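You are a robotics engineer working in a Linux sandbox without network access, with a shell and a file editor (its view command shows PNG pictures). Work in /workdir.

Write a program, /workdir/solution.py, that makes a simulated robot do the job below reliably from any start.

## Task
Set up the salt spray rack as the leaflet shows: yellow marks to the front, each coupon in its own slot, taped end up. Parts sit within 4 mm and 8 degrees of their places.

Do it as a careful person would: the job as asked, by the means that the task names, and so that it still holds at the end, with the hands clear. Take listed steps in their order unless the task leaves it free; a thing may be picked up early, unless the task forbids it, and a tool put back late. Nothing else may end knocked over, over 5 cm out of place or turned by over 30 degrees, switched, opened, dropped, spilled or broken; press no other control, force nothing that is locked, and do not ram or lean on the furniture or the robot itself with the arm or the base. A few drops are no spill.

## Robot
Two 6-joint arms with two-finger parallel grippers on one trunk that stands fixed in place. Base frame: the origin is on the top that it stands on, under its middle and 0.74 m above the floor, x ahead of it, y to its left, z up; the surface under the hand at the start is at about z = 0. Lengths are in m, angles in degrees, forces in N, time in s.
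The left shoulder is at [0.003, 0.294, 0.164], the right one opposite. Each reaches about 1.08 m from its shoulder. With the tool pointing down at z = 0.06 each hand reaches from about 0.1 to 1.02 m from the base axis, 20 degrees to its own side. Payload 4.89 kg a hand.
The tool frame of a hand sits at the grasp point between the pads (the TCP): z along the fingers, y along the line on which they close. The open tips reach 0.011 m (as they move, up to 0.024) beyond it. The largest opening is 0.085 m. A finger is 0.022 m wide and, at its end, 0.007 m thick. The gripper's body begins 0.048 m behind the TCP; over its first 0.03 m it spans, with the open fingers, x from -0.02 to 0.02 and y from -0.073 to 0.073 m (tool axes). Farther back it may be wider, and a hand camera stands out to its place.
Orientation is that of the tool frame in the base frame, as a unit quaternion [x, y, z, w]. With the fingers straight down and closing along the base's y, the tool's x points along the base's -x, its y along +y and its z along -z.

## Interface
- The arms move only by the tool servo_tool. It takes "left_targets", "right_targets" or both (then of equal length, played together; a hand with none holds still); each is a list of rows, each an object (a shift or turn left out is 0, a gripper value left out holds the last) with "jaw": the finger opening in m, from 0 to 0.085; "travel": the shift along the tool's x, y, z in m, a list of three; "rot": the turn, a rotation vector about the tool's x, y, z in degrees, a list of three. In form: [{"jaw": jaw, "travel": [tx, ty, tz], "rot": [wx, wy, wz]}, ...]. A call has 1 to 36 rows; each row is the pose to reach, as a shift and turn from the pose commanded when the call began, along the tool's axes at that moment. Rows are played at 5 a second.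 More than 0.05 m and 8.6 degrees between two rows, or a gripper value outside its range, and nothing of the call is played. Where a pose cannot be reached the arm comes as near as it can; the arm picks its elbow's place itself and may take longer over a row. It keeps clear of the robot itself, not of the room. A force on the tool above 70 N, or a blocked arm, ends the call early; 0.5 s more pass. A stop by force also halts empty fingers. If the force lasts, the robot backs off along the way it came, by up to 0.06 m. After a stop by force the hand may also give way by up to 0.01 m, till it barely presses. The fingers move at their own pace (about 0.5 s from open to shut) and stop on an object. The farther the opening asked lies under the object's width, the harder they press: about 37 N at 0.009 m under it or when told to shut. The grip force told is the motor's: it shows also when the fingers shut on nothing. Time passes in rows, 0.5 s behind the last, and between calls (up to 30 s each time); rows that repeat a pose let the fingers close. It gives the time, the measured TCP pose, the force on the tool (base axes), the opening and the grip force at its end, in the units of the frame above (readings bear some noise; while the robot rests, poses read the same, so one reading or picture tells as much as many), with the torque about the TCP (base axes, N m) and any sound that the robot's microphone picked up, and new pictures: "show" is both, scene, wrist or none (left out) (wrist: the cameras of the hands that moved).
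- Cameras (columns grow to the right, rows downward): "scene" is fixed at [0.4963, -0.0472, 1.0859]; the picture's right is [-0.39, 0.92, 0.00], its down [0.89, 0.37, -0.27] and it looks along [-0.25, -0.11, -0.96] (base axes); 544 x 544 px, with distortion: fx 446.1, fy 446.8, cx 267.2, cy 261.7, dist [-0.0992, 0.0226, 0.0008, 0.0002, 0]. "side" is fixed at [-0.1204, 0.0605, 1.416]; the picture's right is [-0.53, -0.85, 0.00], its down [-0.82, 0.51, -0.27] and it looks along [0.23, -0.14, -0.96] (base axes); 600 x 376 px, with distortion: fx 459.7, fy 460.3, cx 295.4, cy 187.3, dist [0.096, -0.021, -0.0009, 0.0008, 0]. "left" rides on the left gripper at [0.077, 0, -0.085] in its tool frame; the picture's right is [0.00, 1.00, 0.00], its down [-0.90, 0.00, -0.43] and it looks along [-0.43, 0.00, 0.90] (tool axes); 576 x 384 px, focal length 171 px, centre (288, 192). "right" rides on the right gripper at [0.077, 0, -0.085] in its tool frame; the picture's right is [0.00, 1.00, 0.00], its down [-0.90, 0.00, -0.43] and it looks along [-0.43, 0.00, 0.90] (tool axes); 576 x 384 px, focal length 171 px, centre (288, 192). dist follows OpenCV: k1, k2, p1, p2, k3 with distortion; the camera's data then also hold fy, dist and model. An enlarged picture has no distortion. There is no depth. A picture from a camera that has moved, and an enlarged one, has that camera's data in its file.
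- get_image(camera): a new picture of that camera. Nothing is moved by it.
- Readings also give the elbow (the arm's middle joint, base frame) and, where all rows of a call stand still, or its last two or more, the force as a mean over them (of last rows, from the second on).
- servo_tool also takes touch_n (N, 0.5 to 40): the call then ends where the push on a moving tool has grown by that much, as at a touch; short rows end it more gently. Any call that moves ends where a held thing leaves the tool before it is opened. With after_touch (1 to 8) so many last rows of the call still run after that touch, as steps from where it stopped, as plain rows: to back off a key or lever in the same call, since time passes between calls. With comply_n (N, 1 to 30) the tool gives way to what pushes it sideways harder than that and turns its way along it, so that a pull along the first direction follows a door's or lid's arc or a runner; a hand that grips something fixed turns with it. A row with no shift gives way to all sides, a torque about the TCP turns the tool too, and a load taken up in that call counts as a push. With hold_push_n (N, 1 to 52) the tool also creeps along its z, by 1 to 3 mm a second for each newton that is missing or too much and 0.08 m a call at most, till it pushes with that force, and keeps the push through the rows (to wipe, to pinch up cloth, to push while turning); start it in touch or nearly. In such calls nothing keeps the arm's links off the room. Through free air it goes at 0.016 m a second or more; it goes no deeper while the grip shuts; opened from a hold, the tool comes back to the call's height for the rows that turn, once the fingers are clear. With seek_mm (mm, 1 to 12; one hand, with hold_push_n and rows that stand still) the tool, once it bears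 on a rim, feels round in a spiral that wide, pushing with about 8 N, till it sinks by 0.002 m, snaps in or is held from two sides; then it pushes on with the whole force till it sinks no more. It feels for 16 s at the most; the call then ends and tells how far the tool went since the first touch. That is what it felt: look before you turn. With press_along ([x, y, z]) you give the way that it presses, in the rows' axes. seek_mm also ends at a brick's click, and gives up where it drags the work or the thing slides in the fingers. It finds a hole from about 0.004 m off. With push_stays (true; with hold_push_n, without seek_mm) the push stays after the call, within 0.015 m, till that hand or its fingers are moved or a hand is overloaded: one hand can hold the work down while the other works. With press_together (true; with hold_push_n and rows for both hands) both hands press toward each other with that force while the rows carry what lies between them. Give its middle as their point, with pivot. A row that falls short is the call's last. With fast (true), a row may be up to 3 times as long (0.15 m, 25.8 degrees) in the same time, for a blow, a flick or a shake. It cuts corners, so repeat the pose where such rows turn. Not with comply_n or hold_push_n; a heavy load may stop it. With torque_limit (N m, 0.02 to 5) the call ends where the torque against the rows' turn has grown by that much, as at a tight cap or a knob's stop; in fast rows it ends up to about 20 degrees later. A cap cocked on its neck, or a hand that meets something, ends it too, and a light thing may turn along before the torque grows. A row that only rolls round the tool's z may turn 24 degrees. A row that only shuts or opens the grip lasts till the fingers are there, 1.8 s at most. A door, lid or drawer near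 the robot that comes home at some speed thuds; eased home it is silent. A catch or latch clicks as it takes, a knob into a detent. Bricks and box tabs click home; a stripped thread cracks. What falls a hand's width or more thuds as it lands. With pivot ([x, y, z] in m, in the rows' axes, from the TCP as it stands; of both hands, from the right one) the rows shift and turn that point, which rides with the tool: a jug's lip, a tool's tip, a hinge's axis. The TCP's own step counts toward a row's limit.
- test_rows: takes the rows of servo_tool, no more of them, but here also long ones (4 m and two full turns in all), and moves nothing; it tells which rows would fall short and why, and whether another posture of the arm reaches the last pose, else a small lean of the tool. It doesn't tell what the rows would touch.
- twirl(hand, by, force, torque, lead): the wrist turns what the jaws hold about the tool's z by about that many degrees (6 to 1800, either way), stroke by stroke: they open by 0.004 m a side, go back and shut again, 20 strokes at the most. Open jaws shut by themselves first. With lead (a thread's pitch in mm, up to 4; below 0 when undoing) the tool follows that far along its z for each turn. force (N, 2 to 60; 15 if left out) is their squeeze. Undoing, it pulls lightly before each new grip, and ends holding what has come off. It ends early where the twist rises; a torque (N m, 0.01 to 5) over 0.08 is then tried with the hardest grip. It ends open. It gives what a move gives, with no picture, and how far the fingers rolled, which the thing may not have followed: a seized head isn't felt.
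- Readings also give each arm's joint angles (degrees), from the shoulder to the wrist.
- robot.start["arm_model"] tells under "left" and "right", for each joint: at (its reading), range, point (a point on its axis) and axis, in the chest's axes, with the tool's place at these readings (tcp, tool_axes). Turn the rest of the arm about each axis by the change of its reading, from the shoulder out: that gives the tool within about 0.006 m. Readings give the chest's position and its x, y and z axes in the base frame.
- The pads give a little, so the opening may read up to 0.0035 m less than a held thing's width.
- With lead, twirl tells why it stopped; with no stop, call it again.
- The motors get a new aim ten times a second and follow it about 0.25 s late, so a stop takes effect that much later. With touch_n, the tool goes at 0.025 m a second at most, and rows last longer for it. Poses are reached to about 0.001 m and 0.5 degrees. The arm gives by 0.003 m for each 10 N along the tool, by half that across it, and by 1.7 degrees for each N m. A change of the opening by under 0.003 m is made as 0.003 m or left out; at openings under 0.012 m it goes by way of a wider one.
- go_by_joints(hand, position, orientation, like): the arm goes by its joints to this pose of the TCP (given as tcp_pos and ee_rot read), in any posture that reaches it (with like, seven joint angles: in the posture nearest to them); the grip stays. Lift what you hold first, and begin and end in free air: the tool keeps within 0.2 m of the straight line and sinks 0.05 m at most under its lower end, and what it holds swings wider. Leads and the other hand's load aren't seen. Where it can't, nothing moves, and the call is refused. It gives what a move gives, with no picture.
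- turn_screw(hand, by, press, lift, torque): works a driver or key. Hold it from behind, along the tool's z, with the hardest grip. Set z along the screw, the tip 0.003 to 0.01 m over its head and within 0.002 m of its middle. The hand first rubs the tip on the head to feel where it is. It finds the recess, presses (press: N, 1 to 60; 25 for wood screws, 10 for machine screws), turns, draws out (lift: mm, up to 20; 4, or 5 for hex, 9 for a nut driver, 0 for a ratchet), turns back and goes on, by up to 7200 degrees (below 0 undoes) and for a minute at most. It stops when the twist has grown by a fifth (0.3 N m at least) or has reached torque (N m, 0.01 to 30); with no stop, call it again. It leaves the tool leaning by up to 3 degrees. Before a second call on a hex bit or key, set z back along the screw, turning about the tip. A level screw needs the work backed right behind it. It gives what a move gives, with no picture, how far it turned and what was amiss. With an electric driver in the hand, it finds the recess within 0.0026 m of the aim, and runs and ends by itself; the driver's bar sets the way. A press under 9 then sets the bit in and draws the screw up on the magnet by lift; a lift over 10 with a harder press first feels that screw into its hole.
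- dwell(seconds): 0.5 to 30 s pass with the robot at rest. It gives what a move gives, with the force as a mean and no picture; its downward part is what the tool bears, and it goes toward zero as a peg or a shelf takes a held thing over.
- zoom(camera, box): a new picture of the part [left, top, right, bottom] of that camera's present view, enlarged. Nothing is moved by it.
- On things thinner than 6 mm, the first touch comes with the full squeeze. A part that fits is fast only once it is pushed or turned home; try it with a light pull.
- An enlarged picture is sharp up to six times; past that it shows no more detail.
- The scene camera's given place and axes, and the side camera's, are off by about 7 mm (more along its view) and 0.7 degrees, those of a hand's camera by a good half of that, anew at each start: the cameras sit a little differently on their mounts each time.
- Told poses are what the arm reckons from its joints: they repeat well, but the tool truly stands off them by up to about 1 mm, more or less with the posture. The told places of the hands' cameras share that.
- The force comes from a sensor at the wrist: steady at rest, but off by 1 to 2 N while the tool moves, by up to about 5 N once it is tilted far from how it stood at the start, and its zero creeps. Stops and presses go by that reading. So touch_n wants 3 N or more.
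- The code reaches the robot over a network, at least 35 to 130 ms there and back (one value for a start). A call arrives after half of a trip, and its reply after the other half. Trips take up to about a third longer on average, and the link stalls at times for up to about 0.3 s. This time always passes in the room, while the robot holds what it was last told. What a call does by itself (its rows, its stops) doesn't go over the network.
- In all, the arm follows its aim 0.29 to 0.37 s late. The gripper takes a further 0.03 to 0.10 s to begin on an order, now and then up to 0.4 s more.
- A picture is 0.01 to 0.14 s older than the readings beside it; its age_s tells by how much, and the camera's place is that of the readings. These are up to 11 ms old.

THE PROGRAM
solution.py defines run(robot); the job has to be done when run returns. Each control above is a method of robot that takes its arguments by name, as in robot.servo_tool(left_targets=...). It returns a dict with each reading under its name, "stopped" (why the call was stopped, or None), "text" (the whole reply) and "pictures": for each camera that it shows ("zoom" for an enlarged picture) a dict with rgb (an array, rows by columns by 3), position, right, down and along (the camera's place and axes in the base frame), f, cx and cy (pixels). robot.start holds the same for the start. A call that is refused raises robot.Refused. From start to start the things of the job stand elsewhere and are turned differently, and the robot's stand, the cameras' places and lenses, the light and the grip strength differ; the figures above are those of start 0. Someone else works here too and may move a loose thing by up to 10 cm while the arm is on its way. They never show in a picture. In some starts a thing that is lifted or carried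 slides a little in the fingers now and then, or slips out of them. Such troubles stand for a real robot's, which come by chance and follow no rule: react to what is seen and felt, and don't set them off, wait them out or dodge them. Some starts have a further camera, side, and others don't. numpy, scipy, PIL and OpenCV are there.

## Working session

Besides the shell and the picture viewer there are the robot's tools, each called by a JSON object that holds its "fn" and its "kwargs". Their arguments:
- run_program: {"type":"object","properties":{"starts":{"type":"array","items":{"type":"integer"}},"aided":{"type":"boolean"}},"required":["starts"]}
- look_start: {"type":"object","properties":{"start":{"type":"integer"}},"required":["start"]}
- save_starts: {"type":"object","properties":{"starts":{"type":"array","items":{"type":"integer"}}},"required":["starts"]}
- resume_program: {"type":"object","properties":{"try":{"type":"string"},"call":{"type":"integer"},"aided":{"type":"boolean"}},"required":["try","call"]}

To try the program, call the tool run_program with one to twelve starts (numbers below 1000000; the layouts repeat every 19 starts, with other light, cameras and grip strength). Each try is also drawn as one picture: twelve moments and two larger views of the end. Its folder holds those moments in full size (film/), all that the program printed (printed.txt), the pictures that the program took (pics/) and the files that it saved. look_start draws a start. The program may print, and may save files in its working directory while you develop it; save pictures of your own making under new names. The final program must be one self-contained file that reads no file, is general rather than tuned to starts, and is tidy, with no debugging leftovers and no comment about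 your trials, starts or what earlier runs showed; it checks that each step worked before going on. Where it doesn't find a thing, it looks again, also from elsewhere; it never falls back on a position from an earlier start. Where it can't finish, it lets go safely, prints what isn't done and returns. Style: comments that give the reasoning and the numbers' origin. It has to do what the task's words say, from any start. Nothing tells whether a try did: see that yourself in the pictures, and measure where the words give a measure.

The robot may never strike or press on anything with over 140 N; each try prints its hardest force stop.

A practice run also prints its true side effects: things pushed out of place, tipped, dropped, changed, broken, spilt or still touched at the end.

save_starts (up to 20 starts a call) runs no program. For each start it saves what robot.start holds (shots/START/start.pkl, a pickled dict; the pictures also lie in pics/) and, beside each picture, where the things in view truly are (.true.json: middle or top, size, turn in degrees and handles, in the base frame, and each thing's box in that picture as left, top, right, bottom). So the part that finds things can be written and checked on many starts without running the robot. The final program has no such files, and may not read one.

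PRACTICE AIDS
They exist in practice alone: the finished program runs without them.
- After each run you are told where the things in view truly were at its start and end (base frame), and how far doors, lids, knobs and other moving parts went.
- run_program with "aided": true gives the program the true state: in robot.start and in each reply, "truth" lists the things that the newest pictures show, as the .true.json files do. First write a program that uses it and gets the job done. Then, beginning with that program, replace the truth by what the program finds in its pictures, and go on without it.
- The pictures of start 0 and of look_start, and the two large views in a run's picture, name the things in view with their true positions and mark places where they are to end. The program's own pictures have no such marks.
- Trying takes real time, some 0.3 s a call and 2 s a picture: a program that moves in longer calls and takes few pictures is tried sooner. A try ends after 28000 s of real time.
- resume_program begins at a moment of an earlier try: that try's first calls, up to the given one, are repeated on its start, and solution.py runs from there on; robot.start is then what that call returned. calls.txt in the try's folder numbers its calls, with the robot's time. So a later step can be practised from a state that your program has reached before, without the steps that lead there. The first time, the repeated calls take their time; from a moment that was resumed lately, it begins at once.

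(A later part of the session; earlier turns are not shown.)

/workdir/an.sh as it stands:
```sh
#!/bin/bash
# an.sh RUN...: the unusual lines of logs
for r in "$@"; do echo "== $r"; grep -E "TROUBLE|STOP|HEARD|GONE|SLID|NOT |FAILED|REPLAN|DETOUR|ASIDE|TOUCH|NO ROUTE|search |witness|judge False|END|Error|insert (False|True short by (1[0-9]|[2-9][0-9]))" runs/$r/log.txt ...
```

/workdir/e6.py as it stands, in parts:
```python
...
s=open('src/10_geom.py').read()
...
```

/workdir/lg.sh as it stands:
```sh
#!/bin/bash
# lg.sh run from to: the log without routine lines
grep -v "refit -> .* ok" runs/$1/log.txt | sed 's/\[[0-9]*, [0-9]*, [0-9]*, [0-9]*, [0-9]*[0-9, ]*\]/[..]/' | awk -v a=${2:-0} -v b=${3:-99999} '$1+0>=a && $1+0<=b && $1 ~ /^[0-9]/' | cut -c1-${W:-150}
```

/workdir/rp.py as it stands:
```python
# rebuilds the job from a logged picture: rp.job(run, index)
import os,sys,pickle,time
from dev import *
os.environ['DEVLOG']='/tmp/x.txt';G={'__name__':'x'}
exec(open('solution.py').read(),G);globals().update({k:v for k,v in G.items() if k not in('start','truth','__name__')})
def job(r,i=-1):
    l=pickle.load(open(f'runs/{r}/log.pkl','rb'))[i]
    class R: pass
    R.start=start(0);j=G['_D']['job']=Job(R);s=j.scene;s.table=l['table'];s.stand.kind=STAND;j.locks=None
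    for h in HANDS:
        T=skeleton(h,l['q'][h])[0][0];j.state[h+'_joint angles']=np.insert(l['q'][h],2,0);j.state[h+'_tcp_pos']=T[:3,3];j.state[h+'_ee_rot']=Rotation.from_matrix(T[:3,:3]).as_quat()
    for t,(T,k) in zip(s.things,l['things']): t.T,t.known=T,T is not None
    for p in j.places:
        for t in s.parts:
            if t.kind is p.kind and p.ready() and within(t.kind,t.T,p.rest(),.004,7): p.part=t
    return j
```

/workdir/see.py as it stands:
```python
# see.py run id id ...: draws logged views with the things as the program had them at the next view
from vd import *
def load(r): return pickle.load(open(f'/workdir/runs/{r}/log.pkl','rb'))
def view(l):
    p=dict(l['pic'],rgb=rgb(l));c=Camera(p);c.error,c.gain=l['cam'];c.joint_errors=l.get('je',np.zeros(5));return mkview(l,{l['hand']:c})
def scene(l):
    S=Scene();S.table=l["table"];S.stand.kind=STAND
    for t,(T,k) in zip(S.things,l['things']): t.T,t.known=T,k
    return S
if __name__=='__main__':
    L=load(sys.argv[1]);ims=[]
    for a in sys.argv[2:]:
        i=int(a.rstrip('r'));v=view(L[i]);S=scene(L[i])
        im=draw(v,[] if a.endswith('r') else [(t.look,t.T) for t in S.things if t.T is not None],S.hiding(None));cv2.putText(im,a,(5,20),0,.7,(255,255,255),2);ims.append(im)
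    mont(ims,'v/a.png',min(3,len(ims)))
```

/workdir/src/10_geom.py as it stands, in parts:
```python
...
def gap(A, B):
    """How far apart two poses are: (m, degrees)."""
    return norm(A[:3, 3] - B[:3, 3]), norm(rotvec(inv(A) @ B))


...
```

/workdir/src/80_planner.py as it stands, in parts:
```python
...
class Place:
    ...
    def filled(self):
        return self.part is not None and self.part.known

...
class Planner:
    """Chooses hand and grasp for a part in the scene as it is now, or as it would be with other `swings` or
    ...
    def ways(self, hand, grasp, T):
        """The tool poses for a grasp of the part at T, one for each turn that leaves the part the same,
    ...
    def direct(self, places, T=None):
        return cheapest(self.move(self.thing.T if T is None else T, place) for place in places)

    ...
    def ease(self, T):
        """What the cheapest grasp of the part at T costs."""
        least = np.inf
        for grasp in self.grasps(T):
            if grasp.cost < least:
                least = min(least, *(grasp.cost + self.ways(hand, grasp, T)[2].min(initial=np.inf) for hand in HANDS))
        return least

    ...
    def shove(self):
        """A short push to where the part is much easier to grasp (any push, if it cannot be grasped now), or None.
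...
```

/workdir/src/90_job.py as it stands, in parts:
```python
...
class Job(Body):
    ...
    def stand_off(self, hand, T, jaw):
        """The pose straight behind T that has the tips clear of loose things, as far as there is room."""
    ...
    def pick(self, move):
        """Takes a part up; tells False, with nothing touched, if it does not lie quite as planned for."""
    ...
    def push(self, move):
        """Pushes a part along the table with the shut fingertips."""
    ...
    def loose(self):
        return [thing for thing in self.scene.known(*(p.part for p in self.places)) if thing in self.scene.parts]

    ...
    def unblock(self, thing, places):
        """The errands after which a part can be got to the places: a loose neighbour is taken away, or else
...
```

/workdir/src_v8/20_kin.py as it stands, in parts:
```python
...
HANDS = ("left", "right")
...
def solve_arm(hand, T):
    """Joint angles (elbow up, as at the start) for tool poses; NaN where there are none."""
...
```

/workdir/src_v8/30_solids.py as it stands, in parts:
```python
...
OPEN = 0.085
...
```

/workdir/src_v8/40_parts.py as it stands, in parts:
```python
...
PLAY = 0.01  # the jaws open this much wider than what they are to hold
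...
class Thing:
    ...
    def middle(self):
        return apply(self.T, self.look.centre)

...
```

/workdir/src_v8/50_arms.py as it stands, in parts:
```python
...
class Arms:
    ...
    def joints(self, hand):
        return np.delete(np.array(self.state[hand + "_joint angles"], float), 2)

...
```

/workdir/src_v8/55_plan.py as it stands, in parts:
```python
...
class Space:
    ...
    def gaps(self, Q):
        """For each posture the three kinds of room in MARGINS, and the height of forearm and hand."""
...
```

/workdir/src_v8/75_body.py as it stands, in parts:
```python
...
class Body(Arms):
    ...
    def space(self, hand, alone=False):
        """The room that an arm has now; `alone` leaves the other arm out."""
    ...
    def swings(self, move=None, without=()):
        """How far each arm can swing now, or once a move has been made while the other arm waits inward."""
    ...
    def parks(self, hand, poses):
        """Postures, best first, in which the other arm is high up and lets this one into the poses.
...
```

View /workdir/v/a.png

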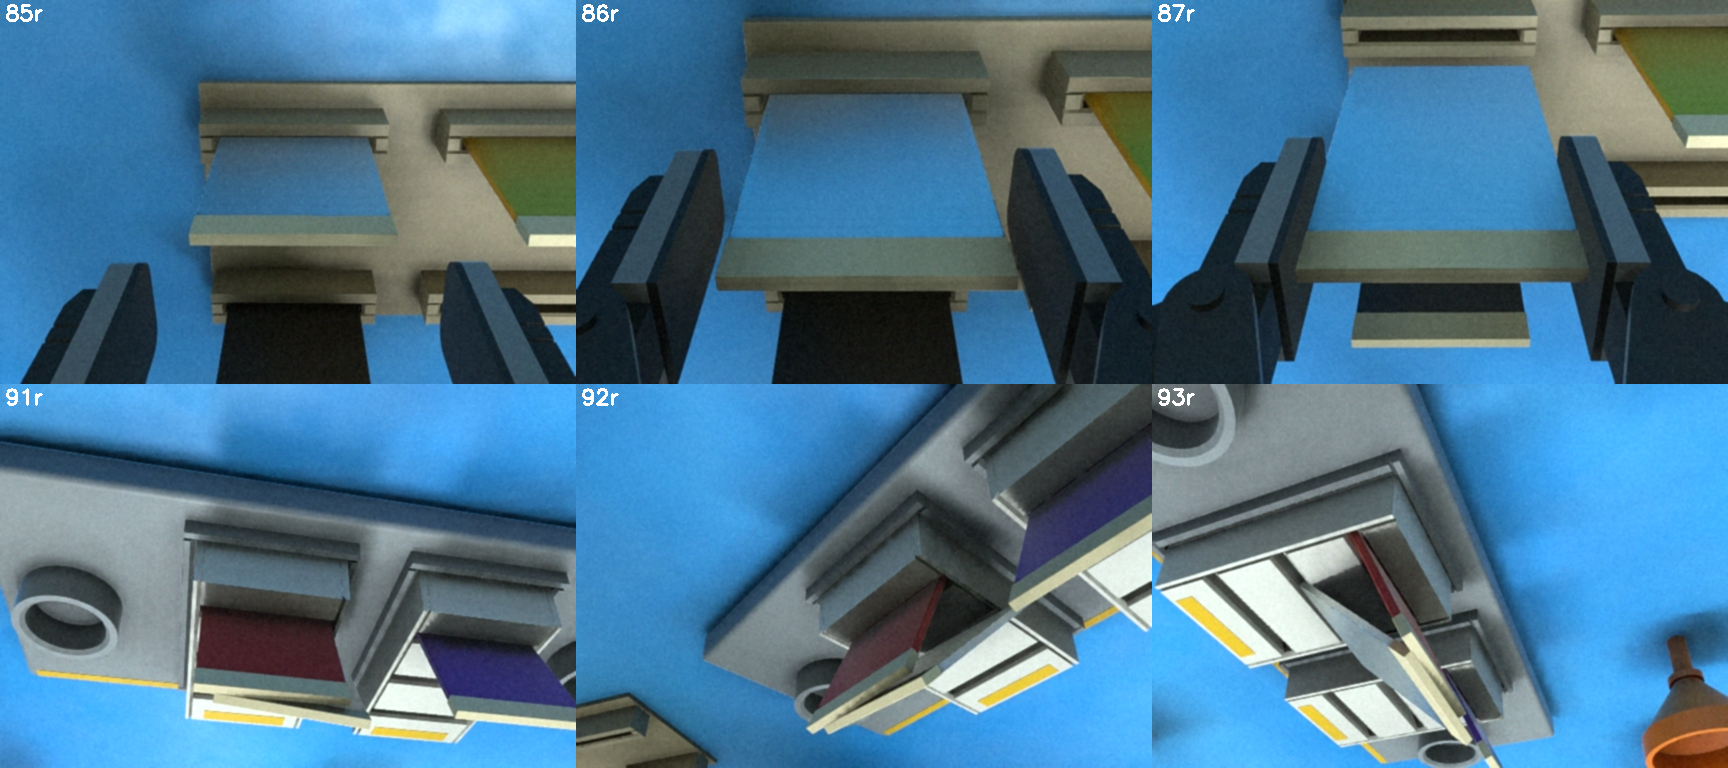

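```bash
cd /workdir && cat src/65_search.py src/70_scene.py
```

```text
# ------------------------------------------------------------------ finding things
TABLE = PAINT_NAMES.index("table")


def table_extent(views):
    """The blue top's near, far, right and left edge. Walls stand on the last three."""
    x, y = np.meshgrid(np.arange(-0.4, 1.1, 0.005), np.arange(-1.2, 1.2, 0.005), indexing="ij")
    blue = seen = 0
    for view in views:
        uv = view.project(np.stack([x, y, 0 * x], -1))
        clear = view.shows(uv) & view.at(view.unblocked, uv)
        seen, blue = seen + clear, blue + clear * (view.likeness(TABLE, uv) > 0.5)
    top = cv2.morphologyEx((blue > 0.4 * seen).astype(np.uint8), cv2.MORPH_OPEN, np.ones((5, 5)))
    # A row or column belongs to the table if 15 cm of it are blue.
    rows, columns = x[top.sum(1) >= 30, 0], y[0, top.sum(0) >= 30]
    if not (len(rows) and len(columns)):
        raise Trouble("the table top is not in view")
    # Whatever is hidden, it reaches at least round the feet of mast and arms.
    return np.array([min(rows.min(), -0.05), rows.max(), min(columns.min(), -0.52), max(columns.max(), 0.52)])


class Clues:
    """Where a view has colours of `look` that neither the table nor a known thing accounts for."""

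    def __init__(self, view, look, known, table):
        self.view, self.look = view, look
        code = view.code[::2, ::2]
        top = np.stack(np.meshgrid(np.linspace(*table[:2], 30), np.linspace(*table[2:], 30), 0), -1).reshape(-1, 3)
        usable = view.unblocked[::2, ::2] & view.cover(top[apply(inv(view.T), top)[:, 2] > 0.02])
        new = 1 - LIKENESS[TABLE, code]
        for thing in known:
            if not view.shows(view.project(apply(thing.T, thing.look.spot))).any():
                continue
            if thing.kind is LEAFLET:  # its drawings show every part
                usable &= ~view.cover(apply(thing.T, [*thing.look.corners, (-0.21, 0.097, 0), (0.21, 0.097, 0)]))
                continue
            for block in thing.look.blocks:
                inside = view.cover(apply(thing.T, np.vstack([block.low, block.top])))
                # Only its own colour and little else, for the dark finish is much like grey in shadow.
                new[inside] *= 1 - LIKENESS[lit(PAINT_NAMES.index(block.paint), abs(thing.T[2, 1])), code[inside]] ** 10
        # A pixel speaks for the thing if it has its colour and is new, and against it if it has not.
        paints = np.unique([look.spot_paint, UPTURNED[look.spot_paint]])
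        self.layers = np.searchsorted(paints, range(len(PAINTS)))
        like = np.array([LIKENESS[paint, code] for paint in paints])
        self.maps = np.pad(usable * (like * (new - 0.15) - 0.45 * (1 - like)), ((0, 0), (1, 1), (1, 1)))
        lens = np.array([[view.f, 0, view.centre[0] + 3], [0, view.f, view.centre[1] + 3], [0, 0, 2]])
        self.onto_maps = lens @ inv(view.T)[:3]

    def gain(self, T, spots):
        """The clues that the thing would cover in each of the poses T, judged by its first so many points."""
        P, N = self.look.spot[:spots], self.look.spot_normal[:spots]
        onto_maps = (self.onto_maps @ T).astype(np.float32).transpose(1, 0, 2)
        u, v, w = onto_maps @ np.insert(P, 3, 1, 1).T.astype(np.float32)
        w = np.maximum(w, 0.1)
        u, v = ((a / w).clip(0, n - 1).astype(np.int32) for a, n in zip((u, v), self.maps.shape[:0:-1]))
        eye = np.einsum("ki,kij->kj", self.view.T[:3, 3] - T[:, :3, 3], T[:, :3, :3])
        area = np.maximum(eye @ N.T - np.sum(P * N, 1), 0).astype(np.float32) / (w * w * w)
        return np.mean(area * self.maps[self.layers[lit(self.look.spot_paint[:spots], T[:, 2, :3] @ N.T)], v, u], 1)


def turns(vectors):
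    T = np.tile(np.eye(4), (len(vectors), 1, 1))
    T[:, :3, :3] = Rotation.from_rotvec(vectors).as_matrix()
    return T


def candidates(look, clues, area, lie, rng):
    """Poses whose colours suit the clues, with their gains, best first; `lie` is how it lies, or None for anyhow.

    Random poses all over `area` are sifted with ever more points of the thing,
    and the best of them climb on by random steps."""
    def best(T, spots, n):
        # No one patch of the table gets more than a fifth of the places: it may only look alike.
        T = T[np.argsort(-sum(c.gain(T, spots) for c in clues))[:10 * n]]
        patches = np.floor((T[:, :2, :3] @ look.centre + T[:, :2, 3]) / (2 * look.size)) @ (1, 1000)
        rank = np.zeros(len(T))
        for patch in set(patches):
            rank[patches == patch] = np.arange(np.sum(patches == patch))
        return T[rank < n / 5][:n]

    def lowest(T):
        return np.min(T[:, 2, :3] @ look.corners[::1 + len(look.corners) // 50].T + T[:, 2, 3:], 1)

    near, far, right, left = area
    anyhow = lie is None
    n = int(np.clip((far - near) * (left - right) * (3e5 if anyhow else 4e4), 3000, 1.5e5))
    T = turns(rng.uniform(0, 2 * np.pi, (n, 1)) * UP) @ (turns(rng.normal(size=(n, 3)) * 1.5) if anyhow else lie)
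    T[:, 2, 3] += rng.exponential(0.012, n) * anyhow - lowest(T)
    T[:, :2, 3] = rng.uniform((near, right), (far, left), (n, 2)) - T[:, :2, :3] @ look.centre
    T = best(best(T, 24, 2000), 120, 60 if anyhow else 30)
    free = np.array([1] * 6 if anyhow else [1, 1, 0, 0, 0, 1])
    for size in np.geomspace(0.5, 0.03, 14 if anyhow else 9):
        step = rng.normal(size=(len(T) * 24, 6)) * free * size * rng.uniform(0.2, 1, (len(T) * 24, 1))
        step[::24] = 0
        step[1::24], step[2::24], step[3::24] = np.pi * np.eye(6)[3:] * free  # end for end
        tried = np.repeat(T, 24, 0) @ shift(*look.centre)
        middles = tried[:, :3, 3] + step[:, :3] * look.size * 0.6
        tried = turns(step[:, 3:]) @ tried
        tried[:, :3, 3] = middles - tried[:, :3, :3] @ look.centre
        tried[:, 2, 3] -= np.minimum(lowest(tried), 0)
        gain = sum(c.gain(tried, 200) for c in clues).reshape(-1, 24)
        order = np.argsort(-gain.max(1))[:max(30, int(0.85 * len(T)))]
        T, gain = tried.reshape(-1, 24, 4, 4)[order, gain.argmax(1)[order]], gain.max(1)[order]
    return zip(gain, T)


# ------------------------------------------------------------------ what is where
# How far a thing may be from where it is thought to be: as it stood or in its seat (about
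# upright axes), after a fall (about its own) and between the pads (about the tool's).
AT_REST = slack((3, 3, 0.5), (1.5, 1.5, 3))
CAPTIVE = slack((0.8, 0.8, 0), (0, 0, 0.8))
ANYHOW = slack((5, 5, 5), (8, 8, 8))
SEATED = slack((1.5, 1.5, 0.7), (1, 1, 1))
SLIDING = slack((6, 0.7, 0.7), (0.7, 0.7, 0.7))
SWINGING = slack((7, 7, 1), (2, 2, 6))
ADRIFT = slack((3, 3, 3), (0, 0, 0))  # what the two hands' cameras may differ by
# A score is the share of a thing's edges times that of its colours which the views bear out.
# Close views give about 0.5 to 0.8 where it is and under 0.2 where it is not; far ones less.
LIKELY, SURE = 0.13, 0.3
# Of its edges alone a thing has over 0.32 borne out where it is, and mostly under 0.2 where it is not.
IN_PLACE = 0.27
ENOUGH = 50  # with fewer edge points in view, lines that happen to lie there count for too much
Match = namedtuple("Match", "score T edges shown")
MARKS = [PAINT_NAMES.index(paint) for paint in ("yellow", "tape", "cap")]


def offset(kind, A, B):
    """How far apart two poses of a thing are, for all that one can see: (m at its middle, degrees)."""
    far = norm(apply(A, kind.look.centre) - apply(B, kind.look.centre))
    if kind.round:
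        return far, angle(A[:3, 2], B[:3, 2])
    return far, min(gap(A @ a, B)[1] for a in kind.alike)


def within(kind, A, B, far, turned):
    return bool(np.all(np.less(offset(kind, A, B), (far, turned))))


class Scene:
    """The things on the table, as the pictures have shown them."""

    def __init__(self):
        kinds = (LEAFLET, BASE, FULL_STAND, REST, COMB, COMB, FUNNEL, FUNNEL, COLLECTOR, COLLECTOR, *COUPONS)
        self.things = [Thing(kind) for kind in kinds]
        self.leaflet, self.base, self.stand, self.rest = self.things[:4]
        self.parts = self.things[4:]
        self.table = None
        self.rng = np.random.default_rng(0)

    def known(self, *but):
        return [t for t in self.things if t.known and t not in but]

    def lost(self):
        return [t for t in self.things if not t.known]

    def hiding(self, thing):
        return [s.moved(t.T) for t in self.known(thing) for s in t.look.solids]

    def obstacles(self, *but):
        return [s for t in self.things if t.T is not None and t not in but for s in t.solids()]

    def put(self, thing, T):
        # A round thing's x axis is kept level, so that level grasps are among its turns.
        if thing.kind.round:
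            T = frame(T[:3, 3], T[:3, 2], np.cross(UP, T[:3, 2]) if abs(T[2, 2]) < 0.98 else (1, 0, 0))
        thing.T, thing.known = T, True

    def match(self, thing, T, views, play, axes=None, reach=0.008):
        """The best fit near T, with its score, its share of edges alone and how many edge points the views show."""
        hiding = self.hiding(thing)
        if play is None or (thing not in self.parts and play is not ADRIFT):
            play, axes = STANDING, pose(apply(T, thing.look.centre))
        T = fit(thing.look, T, views, hiding, play, axes, reach)
        shown, edges, colours = agreement(thing.look, T, views, hiding)
        share = edges * min(shown / 25, 1)
        return Match(share * colours, T, share, shown)

    def best(self, thing, starts, views, play, axes=None, reach=0.008):
        return max((self.match(thing, T, views, play, axes, reach) for T in starts), key=lambda m: m.score)[:2]

    def refit(self, thing, views, play=AT_REST):
        """Brings a thing's pose up to date if the views bear it out; tells whether they do.

        Lines that run side by side are easily mistaken, so it stays near its pose unless one farther off is
        clearly better. If it was at rest and its edges are still there, its colours matter little: they change
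        with what it mirrors."""
        near, far = (self.match(thing, thing.T, views, play, pose(thing.middle()), reach) for reach in (0.002, 0.008))
        best = far if far.score > 1.2 * near.score else near
        settled = thing not in self.parts or (play is AT_REST and near.edges > IN_PLACE + 0.08)
        if best.score < (LIKELY if settled else SURE):
            return False
        self.put(thing, best.T)
        return True

    def line_up(self, thing, views):
        """Long edges fit as well when slid along themselves, so a thing that stands is also tried to either side."""
        if thing not in self.parts:
            starts = [thing.T @ shift(share * thing.look.size) for share in np.linspace(-0.4, 0.4, 15)]
            self.put(thing, self.best(thing, starts, views, None, reach=0.012)[1])

    def confirm(self, thing, T, views):
        """Fits a holder that can only be close to T; tells whether it may be there, for it is often mostly hidden."""
        match = self.match(thing, T, views, CAPTIVE, pose(apply(T, thing.look.centre)), 0.002)
        self.put(thing, match.T if match.score >= LIKELY else T)
        return match.score >= LIKELY or match.shown < ENOUGH

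    def tell_ends(self, thing, views):
        """Turns a thing end for end, about any of its axes, if the views have its mark elsewhere.

        A mark counts for a pose where it is seen, and against it where it ought to be."""
        look, hiding = thing.look, self.hiding(thing)
        mark = np.isin(look.spot_paint, MARKS)

        def evidence(T):
            seen = [colours(look, T, view, hiding) for view in views]
            return sum(facing[mark] @ (suits[mark] - 0.3) for facing, suits in seen)

        axes, middle = "xyz" if thing in self.parts else "z", shift(*look.centre)
        turned = max((thing.T @ middle @ turn(axis, 180) @ inv(middle) for axis in axes), key=evidence)
        if evidence(turned) > evidence(thing.T) + 0.5:
            self.put(thing, turned)

    def exposed(self, thing, T, views):
        """Whether the views show the thing's faces; a coupon seen along its plane has under 12 points in view."""
        return sum(colours(thing.look, T, view, self.hiding(thing))[0].sum() for view in views) > 18

    def refit_held(self, thing, tool, views):
        """The pose of a held thing, or None if it is not seen.

        Most likely it sits as it did; it may have slid down between the pads, and least
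        likely it has swung about them. Each score is weighed by that."""
        axes = frame(tool[:3, 3], tool[:3, 1], -UP)
        slid = [pose(far * axes[:3, 0]) @ thing.T for far in (0, 0.008, 0.016, 0.024, -0.008)]
        tries = [(1, slid[:1], 0 * SEATED), (0.92, slid[:1], SEATED), (0.85, slid, SLIDING)]
        tries += [(0.72 - abs(swing) / 200, [axes @ turn("z", swing) @ inv(axes) @ T for T in slid], SWINGING)
                  for swing in (0, -15, 15, -30, 30, -45, 45)]
        most, best = LIKELY, None
        for weight, starts, play in tries:
            if most < 0.75 * weight:
                score, T = self.best(thing, starts, views, play, axes, 0.003 if len(starts) == 1 else 0.008)
                if score * weight > most and (play is not SWINGING or score > SURE and self.exposed(thing, T, views)):
                    most, best = score * weight, T
        return best

    def anchor(self, view, thing):
        """Shifts a view so that it shows a thing just where that is held to be."""
        score, T = self.best(thing, [thing.T], [view], ADRIFT, pose(thing.middle()))
        if score >= LIKELY:
            view.told = thing.T @ inv(T) @ view.told

    def gone(self, thing, views):
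        """Whether the views show that a thing is not where it is thought to be."""
        near = self.match(thing, thing.T, views, AT_REST, pose(thing.middle()), 0.002)
        if near.shown < ENOUGH or near.edges >= IN_PLACE:
            return False
        far = self.match(thing, thing.T, views, AT_REST, pose(thing.middle()))
        return far.score < SURE or not within(thing.kind, far.T, thing.T, 0.008, 10)

    def review(self, views, X):
        """Marks the things near the point X as lost that are gone."""
        for thing in [t for t in self.known() if norm(t.middle()[:2] - X[:2]) < 0.2 + t.look.size]:
            thing.known = not self.gone(thing, views)

    def possible(self, thing, T):
        """Whether a thing could be at T: between the walls, and in no other thing deeper than its seat lets it."""
        P = apply(T, thing.look.spot[:60])
        _, far, right, left = self.table
        beyond = np.max([P[:, 0] - far, P[:, 1] - left, right - P[:, 1]], 0)
        if beyond.max() > 0.03 or beyond.mean() > 0.005:
            return False
        for other_thing in self.known(thing):
            inside = np.min([s.distance(P) for s in other_thing.solids()], 0) < 0.001
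            if inside.mean() > (0.55 if thing in self.parts and other_thing.kind is not thing.kind else 0.2):
                return False
        return True

    def find(self, thing, views, area, hints=(), tumbled=False, least=LIKELY, not_at=()):
        """Searches the views for a thing: colours and hints say roughly where it may be, edges settle it."""
        def admitted(T):
            X = apply(T, thing.look.centre)
            in_view = any(view.shows(view.project(X)) for view in views)
            return in_view and all(norm(X - wrong) > 0.02 for wrong in not_at) and self.possible(thing, T)

        if not views:
            return False
        clues = [Clues(view, thing.look, self.known(thing), self.table) for view in views]
        found = [self.match(thing, T, views, ANYHOW) for T in hints]
        starts = []
        for lie in [*thing.kind.lies, None] if tumbled and thing in self.parts else [np.eye(4)]:
            own = []
            for gain, T in candidates(thing.look, clues, area, lie, self.rng):
                if len(own) < 6 and not any(within(thing.kind, T, old, 0.2 * thing.look.size, 12) for _, old, _ in own):
                    own.append((gain, T, ANYHOW if lie is None else None))
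            starts += own
        enough, reach = max(0, 0.4 * max(start[0] for start in starts)), 0.012 + 0.04 * thing.look.size
        found += [self.match(thing, T, views, play, reach=reach) for gain, T, play in starts if gain > enough]
        found = [match for match in found if match.score >= least and admitted(match.T)]
        if found:
            self.put(thing, max(found, key=lambda match: match.score).T)
            self.line_up(thing, views)
        return bool(found)

    def take_stock(self, views):
        """Finds all but the coupons, and with that how the cameras truly sit.

        Till they are set right all scores are low, so the things that are hardest to mistake come first."""
        others = (LEAFLET, BASE, FULL_STAND, REST, COMB, FUNNEL, COLLECTOR)
        for kinds, least in (((FUNNEL,), 0.08), ((LEAFLET, BASE), LIKELY), (others, 0.2), (others, 0.25)):
            things = [thing for thing in self.things if thing.kind in kinds]
            for thing in things:
                thing.known = thing.known and self.match(thing, thing.T, views, None).score >= least
            for thing in things:
                if not thing.known and not self.find(thing, views, self.table, least=least):
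                    thing.T = None
            calibrate(self.known(), views, self.hiding)
        for thing in self.known():
            self.line_up(thing, views)

    def vacant_holders(self):
        return [T for T in self.stand.T @ HOLDERS if all(norm(t.T[:3, 3] - T[:3, 3]) > 0.01 for t in self.known())]

    def sort_coupons(self, views):
        """Tells by their colours which coupon stands in which holder of the stand."""
        self.stand.kind = STAND
        coupons, spots = [t for t in self.things if t.kind in COUPONS], list(self.stand.T @ HOLDERS)
        plates = [COUPONS[0].solids[0].moved(T) for T in spots]
        hiding = [self.hiding(None) + plates[:i] + plates[i + 1:] for i in range(len(spots))]
        suits = [[agreement(t.look, T, views, solids)[2] for T, solids in zip(spots, hiding)] for t in coupons]
        for i, j in zip(*linear_sum_assignment(suits, maximize=True)):
            self.put(coupons[i], spots[j])
        for coupon in coupons:
            coupon.known = self.refit(coupon, views)
```

```bash
cd /workdir && export OMP_NUM_THREADS=1 && cat > t28.py <<'E'
from rp import *
import rp
np.set_printoptions(precision=3,suppress=True,linewidth=200)
j=job('031_start7047');s=j.scene
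for t in s.things: print(t.name,t.T is not None and t.middle().round(3))
print(j.swings(), {h:j.joints(h) for h in HANDS})
places=[p for p in j.steps[-1] if not p.filled()]
th=[t for t in j.loose()];print([t.name for t in th])
P=Planner(j,th[0],j.failed)
m=P.direct(places);print(m and (m.cost,m.hand,m.pick[:3,3]))
jaw=min(m.grasp.width+PLAY,OPEN)
hover=j.stand_off(m.hand,m.pick,jaw);print(hover[:3,3],solve_arm(m.hand,hover),solve_arm(m.hand,m.pick))
print(j.parks(m.hand,[hover,m.pick,m.put]))
m2=P.shove();print(m2 and (m2.cost,m2.hand,(m2.put-m2.pick)[:3,3]))
print(j.unblock(th[0],places))
for t in (j.scene.things): pass
E
python3 t28.py; cat src/20_kin.py | head -90
```

```text
leaflet [0.578 0.037 0.13 ]
base [0.171 0.245 0.017]
stand [0.395 0.491 0.01 ]
rest [ 0.41  -0.16   0.017]
comb [0.215 0.249 0.031]
comb [0.127 0.242 0.031]
funnel [0.296 0.257 0.102]
funnel [ 0.031 -0.052  0.017]
collector [0.046 0.234 0.055]
collector [0.296 0.257 0.055]
red [0.123 0.282 0.058]
purple [0.211 0.29  0.058]
black [0.126 0.252 0.058]
nickel [0.214 0.26  0.058]
brass [0.129 0.222 0.058]
green [0.216 0.23  0.058]
{'left': (np.float64(21.900000000000006), np.float64(298.9)), 'right': (np.float64(-279.1), np.float64(398.9))} {'left': array([104.9, -20.1,  70. ,  50. ,  89.8,  98.9]), 'right': array([ 59.9,  32.3,  72.3, 103.9,  89.6,  -0.2])}
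['funnel']
(np.float64(8.296395660788349), 'left', array([ 0.024, -0.103,  0.047]))
[-0.027 -0.166  0.104] [[ 95.975  48.969  59.268  58.373 116.579  -3.444]] [[ 92.236  42.658  80.666  74.76  119.411  -6.21 ]]
[]
(np.float64(8.82398510600588), 'left', array([-0.055, -0.081,  0.   ]))
[<x.Thing object at 0x7f9bb6d68d10>, <x.Thing object at 0x7f9bb6613680>]


# ------------------------------------------------------------------ the arms
# Link lengths are those of robot.start["arm_model"] with its joints turned to
# zero. The left arm is the mirror image of the right one. q holds the six
# moving joints (the third of the seven readings is always 0).
HANDS = ("left", "right")
MIRROR = {"left": np.array([1.0, -1.0, 1.0]), "right": np.ones(3)}
ARM_FOOT = np.array([0.06, -0.42, 0.164])
UPPER, FORE, ASIDE, WRIST, TOOL = 0.425, 0.392, 0.134, 0.100, 0.242
# The joints' ranges less a few degrees; the fifth also keeps off its two
# singular postures (0 and 180) and the elbow off the stretched one.
Q_LOW = np.array([-160.0, -90.0, 14.0, -60.0, 15.0, -171.0])
Q_HIGH = np.array([160.0, 105.0, 161.0, 265.0, 165.0, 171.0])
UP = np.array([0.0, 0.0, 1.0])


def other(hand):
    return "left" if hand == "right" else "right"


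def skeleton(hand, Q):
    """For rows of joint angles: the tool poses and the links' axes as capsules."""
    q1, q2, q3, q4, q5, q6 = np.radians(np.atleast_2d(Q)).T[:, :, None]
    u = np.cos(q1) * [1, 0, 0] + np.sin(q1) * [0, 1, 0]
    a = np.cross(UP, u)
    elbow = ARM_FOOT + UPPER * (np.sin(q2) * u + np.cos(q2) * UP)
    wrist = elbow + FORE * (np.sin(q2 + q3) * u + np.cos(q2 + q3) * UP)
    pitch = q2 + q3 - q4
    link = np.cos(pitch) * u - np.sin(pitch) * UP
    z = np.cos(q5) * a + np.sin(q5) * np.cross(a, link)
    x = -np.cos(q6) * link - np.sin(q6) * np.cross(z, link)
    hub = wrist + ASIDE * a + WRIST * link
    ends = np.stack([
        ARM_FOOT - 0.10 * UP + 0 * a, ARM_FOOT + 0.02 * UP + 0 * a,  # foot
        ARM_FOOT + 0 * a, ARM_FOOT + 0.155 * a,                      # shoulder
        ARM_FOOT + 0.138 * a, elbow + 0.138 * a,                     # upper arm
        elbow + 0.155 * a, elbow + 0.02 * a,                         # elbow
        elbow + 0.007 * a, wrist + 0.007 * a,                        # forearm
        wrist - 0.02 * a, wrist + ASIDE * a,                         # wrist 1
        wrist + ASIDE * a - 0.03 * link, hub,                        # wrist 2
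        hub - 0.03 * z, hub + 0.10 * z], 1)                          # wrist 3
    m = MIRROR[hand]
    T = np.zeros((len(u), 4, 4))
    T[:, :3, 0], T[:, :3, 2], T[:, :3, 3], T[:, 3, 3] = x * m, z * m, (hub + TOOL * z) * m, 1
    T[:, :3, 1] = np.cross(T[:, :3, 2], T[:, :3, 0])
    return T, (ends * m).reshape(len(u), -1, 2, 3)


LINK_RADII = np.array([0.070, 0.064, 0.054, 0.062, 0.043, 0.044, 0.044, 0.042])
# The tool stands off its told pose by up to a millimetre: that is about this much at a joint (degrees).
JOINT_SLACK = 0.1


def twists(hand, q):
    """The tool's shift and turn about the base's origin for the slack of each joint but the last."""
    T = skeleton(hand, q + JOINT_SLACK * np.eye(6, k=-1))[0]
    D = T[1:] @ inv(T[0])
    return np.hstack([D[:, :3, 3], Rotation.from_matrix(D[:, :3, :3]).as_rotvec()])


def solve_arm(hand, T):
    """Joint angles (elbow up, as at the start) for tool poses; NaN where there are none."""
    T = np.reshape(T, (-1, 4, 4))
    m = MIRROR[hand]
    x, z = T[:, :3, 0] * m, T[:, :3, 2] * m
    hub = T[:, :3, 3] * m - TOOL * z - ARM_FOOT
    with np.errstate(invalid="ignore", divide="ignore"):
        q1 = np.arctan2(hub[:, 1], hub[:, 0]) - np.arcsin(ASIDE / np.hypot(hub[:, 0], hub[:, 1]))
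        u = np.stack([np.cos(q1), np.sin(q1), 0 * q1], 1)
        a = np.cross(UP, u)
        q5 = np.arccos(np.clip(np.sum(z * a, 1), -1, 1))
        link = unit(np.cross(z, a))
        pitch = np.arctan2(-link[:, 2], np.sum(link * u, 1))
        wrist = hub - WRIST * link
        r, h = np.sum(wrist * u, 1), wrist[:, 2]
        q3 = np.arccos((r * r + h * h - UPPER ** 2 - FORE ** 2) / (2 * UPPER * FORE))
        q2 = np.arctan2(r, h) - np.arctan2(FORE * np.sin(q3), UPPER + FORE * np.cos(q3))
        q6 = np.arctan2(-np.sum(x * np.cross(z, link), 1), -np.sum(x * link, 1))
    Q = np.degrees(np.stack([np.arctan2(u[:, 1], u[:, 0]), q2, q3, q2 + q3 - pitch, q5, q6], 1))
    Q[~np.all((Q >= Q_LOW) & (Q <= Q_HIGH), 1)] = np.nan
    return Q
```

View /workdir/runs/031_start7047/film.png

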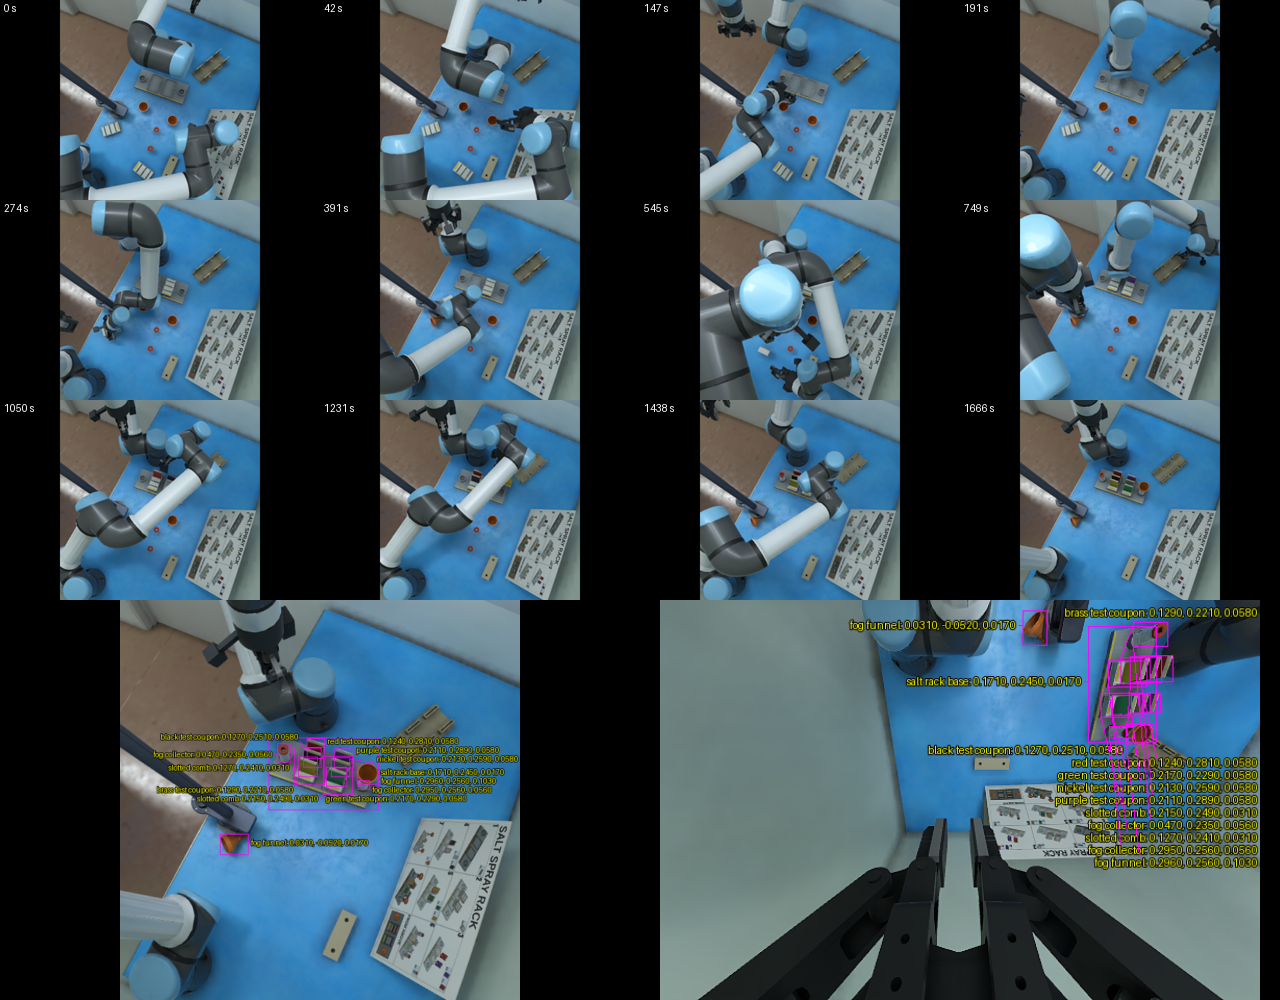

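```bash
cd /workdir && export OMP_NUM_THREADS=1 && cat > t28.py <<'E'
from rp import *
import rp
np.set_printoptions(precision=3,suppress=True,linewidth=200)
j=job('031_start7047');s=j.scene;print(s.table)
places=[p for p in j.steps[-1] if not p.filled()]
th=j.loose()[0]
P=Planner(j,th,j.failed)
for h in HANDS:
  for gi,g in enumerate(th.kind.grasps):
    tools,Q,c=P.ways(h,g,th.T)
    for T,q,cc in zip(tools,Q,c):
        jaw=min(g.width+PLAY,OPEN);hover=j.stand_off(h,T,jaw);qh=solve_arm(h,hover)
        j.state[h+'_gripper_width']=jaw
        pk=j.parks(h,[hover,T])
        print(h,gi,round(g.cost+cc,1),q.round(0),'hover',round(gap(hover,T)[0],2),j.space(h,True).gaps(qh)[0],'parks',len(pk))
for heading in range(0,360,30):
  for far in (.03,.06,.09):
    m=P.push(heading,far)
    if m:
        hover=j.stand_off(m.hand,m.pick,0);j.state[m.hand+'_gripper_width']=0
        print(heading,far,m.hand,round(m.cost,1),round(P.ease(m.place.T),1),solve_arm(m.hand,hover).round(0),len(j.parks(m.hand,[hover,m.pick,m.put])))
E
python3 t28.py | cut -c1-150 | awk 'NR%3==1 || NR>100' | head -90
```

```text
[-0.085  0.74  -0.525  0.81 ]
left 44 13.6 [ 90.  34.  90.  86. 105. -40.] hover 0.09 [0.05  0.05  0.025 0.093] parks 0
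left 45 10.7 [ 90.  47.  72.  59. 108. -76.] hover 0.06 [ 0.049  0.05  -0.01   0.058] parks 0
left 45 14.0 [ 93.  42.  81.  71. 111. -33.] hover 0.1 [0.05  0.05  0.007 0.08 ] parks 0
left 46 13.8 [  93.   50.   71.   55.  119. -117.] hover 0.05 [ 0.032  0.05  -0.011  0.034] parks 0
left 46 13.8 [ 95.  50.  72.  55. 118. -72.] hover 0.06 [ 0.039  0.05  -0.011  0.041] parks 0
left 47 9.8 [ 90.  46.  76.  71. 114. 145.] hover 0.1 [ 0.05   0.05  -0.007  0.062] parks 0
left 47 9.9 [  95.   42.   82.   73.  125. -154.] hover 0.08 [ 0.05   0.05  -0.013  0.071] parks 0
left 48 7.5 [ 91.  33.  93.  95. 117. 165.] hover 0.09 [0.05  0.05  0.021 0.093] parks 0
left 49 7.5 [ 91.  33.  93.  95. 117. -15.] hover 0.09 [0.05  0.05  0.021 0.093] parks 0
left 50 7.5 [ 90.  46.  76.  71. 114. -35.] hover 0.1 [ 0.05   0.05  -0.007  0.068] parks 0
left 50 7.4 [ 94.  42.  82.  75. 122.   9.] hover 0.1 [ 0.05   0.05  -0.005  0.081] parks 0
left 51 10.8 [ 94.  50.  72.  55. 118.  93.] hover 0.06 [ 0.036  0.05  -0.012  0.038] parks 0
left 51 13.8 [ 93.  50.  71.  55. 119.  63.] hover 0.05 [ 0.032  0.05  -0.011  0.034] parks 0
left 52 14.0 [ 92.  43.  78.  68. 110. 132.] hover 0.1 [0.05  0.05  0.004 0.081] parks 0
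left 53 12.1 [ 86.  40.  80.  71.  99. 114.] hover 0.09 [ 0.05   0.05  -0.007  0.089] parks 0
left 53 11.8 [ 93.  33.  93.  91. 110. 154.] hover 0.1 [0.05  0.05  0.019 0.098] parks 1
right 45 10.2 [ 108.   40.  156.  234.  134. -155.] hover 0.06 [ 0.045 -0.007 -0.003  0.045] parks 1
60 0.03 left 1.3 7.3 [[ 93.  51.  54.  57. 102. 125.]] 0
270 0.03 left 7.3 1.3 [[56. 31. 91. 74. 74. 14.]] 6
```

```bash
cd /workdir && export OMP_NUM_THREADS=1 && W=150 ./an.sh 031_start3836 | head -30; python3 - <<'E'
import pickle
L=pickle.load(open('/workdir/runs/031_start3836/log.pkl','rb'));print(len(L))
E
W=170 ./lg.sh 031_start3836 | tail -12
```

```text
== 031_start3836
 167.2 drive -> NO ROUTE left [ -30.3 -20. 95. 74.8 89.8 -141.6] [ -90. 0. 25. 25. 90. -141.6] [3s]
 167.2 drive -> NO ROUTE left [ -30.3 -20. 95. 74.8 89.8 -141.6] [-105. 0. 25. 25. 90. -141.6] [3s]
 411.9 pick black left cost 10.5 g5 w50 lean 30/30 DETOUR call 180
 445.4 put black ASIDE call 195
 476.5 pick nickel left cost 15.6 g45 w50 lean 40/50 DETOUR call 216
 514.3 put nickel ASIDE call 232
 553.4 insert True short by 10.2 call 249
 619.0 HEARD : thud
 619.0 TROUBLE injected
 623.4 search red call 287
 660.0 search -> True [107, 322, 11] tilt 90 yaw -85 ERR [ 0.4 0.2 -0.6] true tilt 90 yaw 95 [4s]
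 699.3 TROUBLE there is no red that can be taken
 703.7 search red call 321
 731.4 search -> True [90, 323, 11] tilt 89 yaw 96 ERR [-0.1 -0.2 -0.2] true tilt 90 yaw 95 [4s]
 748.0 TROUBLE there is no red that can be taken
 757.0 search red call 344
 787.0 search -> True [90, 323, 11] tilt 90 yaw -85 ERR [-0.4 -0.4 -0.1] true tilt 90 yaw 95 [4s]
 801.2 TROUBLE there is no red that can be taken
 808.3 search red call 367
 832.0 search -> True [90, 323, 11] tilt 90 yaw 95 ERR [-0.1 -0.1 -0.3] true tilt 90 yaw 95 [4s]
 848.7 TROUBLE there is no red that can be taken
 857.4 search red call 388
 881.1 search -> True [90, 323, 11] tilt 90 yaw 95 ERR [-0.1 -0. -0.4] true tilt 90 yaw 95 [4s]
 899.5 TROUBLE there is no red that can be taken
 906.8 search red call 411
 936.8 search -> True [90, 323, 11] tilt 89 yaw -85 ERR [-0.1 -0.3 0.1] true tilt 90 yaw 95 [4s]
 959.9 TROUBLE there is no red that can be taken
 968.0 search red call 436
 992.0 search -> True [90, 323, 10] tilt 90 yaw 95 ERR [-0.2 -0.1 -0.7] true tilt 90 yaw 95 [3s]
205
1393.5   inspect red
1404.1    find -> red True 0.56 [200, 201] [90, 323, 11] tilt 89 yaw 95 ERR [-0.3 -0.3 -0.4] true tilt 90 yaw 95 
1404.1   inspect -> True [90, 323, 11] tilt 89 yaw -85 ERR [-0.3 -0.3 -0.4] true tilt 90 yaw 95 
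1404.1  search -> True [90, 323, 11] tilt 89 yaw -85 ERR [-0.3 -0.3 -0.4] true tilt 90 yaw 95 [4s]
1404.1  detour -> red None 
1404.1  inspect red
1421.7   find -> red True 0.53 [202, 203, 204] [90, 323, 11] tilt 89 yaw -85 ERR [-0.  -0.4 -0.2] true tilt 90 yaw 95 
1421.7  inspect -> True [90, 323, 11] tilt 89 yaw -85 ERR [-0.  -0.4 -0.2] true tilt 90 yaw 95 [2s]
1421.7  shove -> SHOVE red None 
1421.7  TROUBLE there is no red that can be taken
1421.7  recover call 636
1432.3  END calls 639 pics 205 cpu 291 real 1716
```

```bash
cd /workdir && cat src/30_solids.py | sed -n 1,141p
```

```text
# ------------------------------------------------------------------ solids
class Solid:
    """A box or an upright cylinder about the pose T, grown all round by `skin`."""

    def __init__(self, T, half, skin=0.0, round_=False):
        self.T, self.half, self.skin, self.round = T, np.asarray(half, float), skin, round_
        self.reach = np.abs(T[:3, :3]) @ self.half + skin

    def moved(self, T, skin=0.0):
        return Solid(T @ self.T, self.half, self.skin + skin, self.round)

    def distance(self, P):
        d = np.abs((P - self.T[:3, 3]) @ self.T[:3, :3])
        if self.round:
            d = np.stack([np.hypot(d[..., 0], d[..., 1]), d[..., 2]], -1) - self.half[1:]
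        else:
            d = d - self.half
        return norm(np.maximum(d, 0)) + np.minimum(d.max(-1), 0) - self.skin

    def blocks(self, eye, P):
        """Which of the sight lines from `eye` to the points P pass through the solid."""
        a = (eye - self.T[:3, 3]) @ self.T[:3, :3]
        d = (P - eye) @ self.T[:3, :3] + 1e-12
        h = self.half + self.skin
        t = (np.stack([-h, h])[:, None] - a) / d
        near, far = t.min(0), t.max(0)
        if self.round:
            A, B = np.sum(d[:, :2] ** 2, 1), d[:, :2] @ a[:2]
            root = B * B - A * (a[:2] @ a[:2] - h[0] ** 2)
            s = np.sqrt(np.maximum(root, 0))
            near[:, 0], far[:, 0] = (-B - s) / A, np.where(root > 0, (-B + s) / A, -1)
        return np.maximum(near.max(1), 0) < np.minimum(far.min(1), 1)


def box(x0, x1, y0, y1, z0, z1, skin=0.0):
    return Solid(shift((x0 + x1) / 2, (y0 + y1) / 2, (z0 + z1) / 2),
                 ((x1 - x0) / 2, (y1 - y0) / 2, (z1 - z0) / 2), skin)


def drum(r, z0, z1, x=0.0, y=0.0):
    return Solid(shift(x, y, (z0 + z1) / 2), (r, r, (z1 - z0) / 2), round_=True)


def rod(a, b, r):
    a, b = np.asarray(a, float), np.asarray(b, float)
    T = frame((a + b) / 2, b - a + 1e-9, (0.6, 0.7, 0.123))
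    return Solid(T, (0, 0, norm(b - a) / 2), r, round_=True)


def grown(solids, skin):
    return [s.moved(np.eye(4), skin) for s in solids]


FAR = 0.05  # clearances are not told apart beyond this


def clearance(solids, P, r):
    """The least gap between the solids and spheres (P: n x m x 3, radii r), for each of the n."""
    r = np.broadcast_to(r, P.shape[:2])
    least = np.full(P.shape[:2], FAR)
    low, high = (P - r[..., None]).min(0) - FAR, (P + r[..., None]).max(0) + FAR
    for s in solids:
        m = np.all((s.T[:3, 3] + s.reach > low) & (s.T[:3, 3] - s.reach < high), 1)
        if m.any():
            least[:, m] = np.minimum(least[:, m], s.distance(P[:, m]) - r[:, m])
    return least.min(1)


# ------------------------------------------------------------------ the robot's body
# The camera mast between the arms (foot, plate, pole, head), measured in pictures.
MAST = [drum(0.048, 0, 0.08), box(-0.118, 0.078, -0.028, 0.028, 0.07, 0.112),
        rod((-0.005, 0, 0.10), (-0.155, 0, 0.75), 0.024), box(-0.19, -0.05, -0.10, 0.10, 0.75, 0.97)]
FEET = {hand: [drum(*size, *(ARM_FOOT * MIRROR[hand])[:2]) for size in ((0.078, 0, 0.05), (0.07, 0.05, 0.23))]
        for hand in HANDS}
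FIXED = MAST + FEET["left"] + FEET["right"]
OPEN = 0.085


def tip_reach(jaw):
    """How far the tips stand beyond the TCP: they swing on links 57.5 mm long."""
    return np.sqrt(0.0575 ** 2 - (0.037 - (OPEN - jaw) / 2) ** 2) - 0.033


def hand_spheres(jaw):
    """The gripper as spheres (x, y, z, r in the tool frame); the first PADS are the fingers."""
    w, t = jaw / 2, tip_reach(jaw)
    knuckle = np.array([w + 0.024, t - 0.052])
    corner = np.array([np.interp(jaw, [0, 0.032, OPEN], v)
                       for v in ([0.052, 0.058, 0.062], [-0.062, -0.070, -0.084])])
    side = [(x, w + 0.0036, t - 0.0036, 0.0036) for x in (-0.0078, 0, 0.0078)]
    side += [(x, w + 0.0068, t - z, 0.0068) for x in (-0.005, 0.005)
             for z in (0.012, 0.019, 0.026, 0.033)]
    pads = [(x, s * y, z, r) for s in (-1, 1) for x, y, z, r in side]
    side = [(x, w + y, t - z, 0.008) for x in (-0.0065, 0.0065)
            for y, z in ((0.008, 0.043), (0.016, 0.051), (0.024, 0.051))]
    side += [(0, *(knuckle + k * (corner - knuckle)), 0.015) for k in (0.3, 0.65, 1)]
    side += [(x, 0.013 + k * (w - 0.006), -0.078 + k * (t + 0.032), 0.008)
             for x in (-0.012, 0.012) for k in (0.5, 0.75)]
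    side += [(0, 0.015, -0.068, 0.022), (0, 0.028, -0.088, 0.022),   # palm
             (-0.041, 0.008, -0.094, 0.019), (-0.041, 0.008, -0.110, 0.019)]  # box at its back
    rest = [(x, s * y, z, r) for s in (-1, 1) for x, y, z, r in side]
    rest += [(0, 0, -0.128, 0.044), (0.052, 0, -0.114, 0.012), (0.081, 0, -0.098, 0.024)]  # camera
    return np.array(pads + rest)


PADS = 22
# The links that move, as spheres strung along their capsules.
_STRUNG = [(i, t) for i, n in enumerate((0, 5, 12, 5, 14, 6, 5, 5)) for t in np.linspace(0, 1, n)]
LINK_OF, ALONG = np.array([i for i, _ in _STRUNG]), np.array([t for _, t in _STRUNG])
SHOULDER = LINK_OF + ALONG <= 2
# The joints' housings at the ends of upper arm and forearm stand out this much more (measured by touch).
BULGES = {(2, 0): 0.033, (2, 1): 0.036, (4, 0): 0.032, (4, 1): 0.016}
BULGE = np.array([BULGES.get(sphere, 0) for sphere in _STRUNG])


def link_spheres(links):
    a, b = links[:, LINK_OF, 0], links[:, LINK_OF, 1]
    return a + ALONG[:, None] * (b - a), LINK_RADII[LINK_OF]


def carried(T, spheres):
    return spheres[:, :3] @ T[:, :3, :3].transpose(0, 2, 1) + T[:, None, :3, 3], spheres[:, 3]


def to_links(links, which, P, r):
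    """The least gap between spheres and some links of the same arm, posture by posture."""
    least = np.full(len(P), FAR)
    for i in which:
        a, d = links[:, i, :1], links[:, i, 1:] - links[:, i, :1]
        t = np.clip(np.sum((P - a) * d, -1) / np.sum(d * d, -1), 0, 1)
        least = np.minimum(least, (norm(P - a - t[..., None] * d) - r).min(1) - LINK_RADII[i])
    return least


def arm_solids(hand, q, spheres, skin=0.0):
    """An arm with its gripper, as an obstacle for the other arm or for a camera."""
    T, links = skeleton(hand, q)
    solids = [rod(a, b, r + skin) for (a, b), r in zip(links[0], LINK_RADII)]
    return solids + [Solid(T[0] @ shift(*s[:3]), (0, 0, 0), s[3] + skin, True) for s in spheres]
```

```bash
cd /workdir && export OMP_NUM_THREADS=1 && python3 see.py 031_start3836 202r 203r 204r
```

```text
(no output)
```

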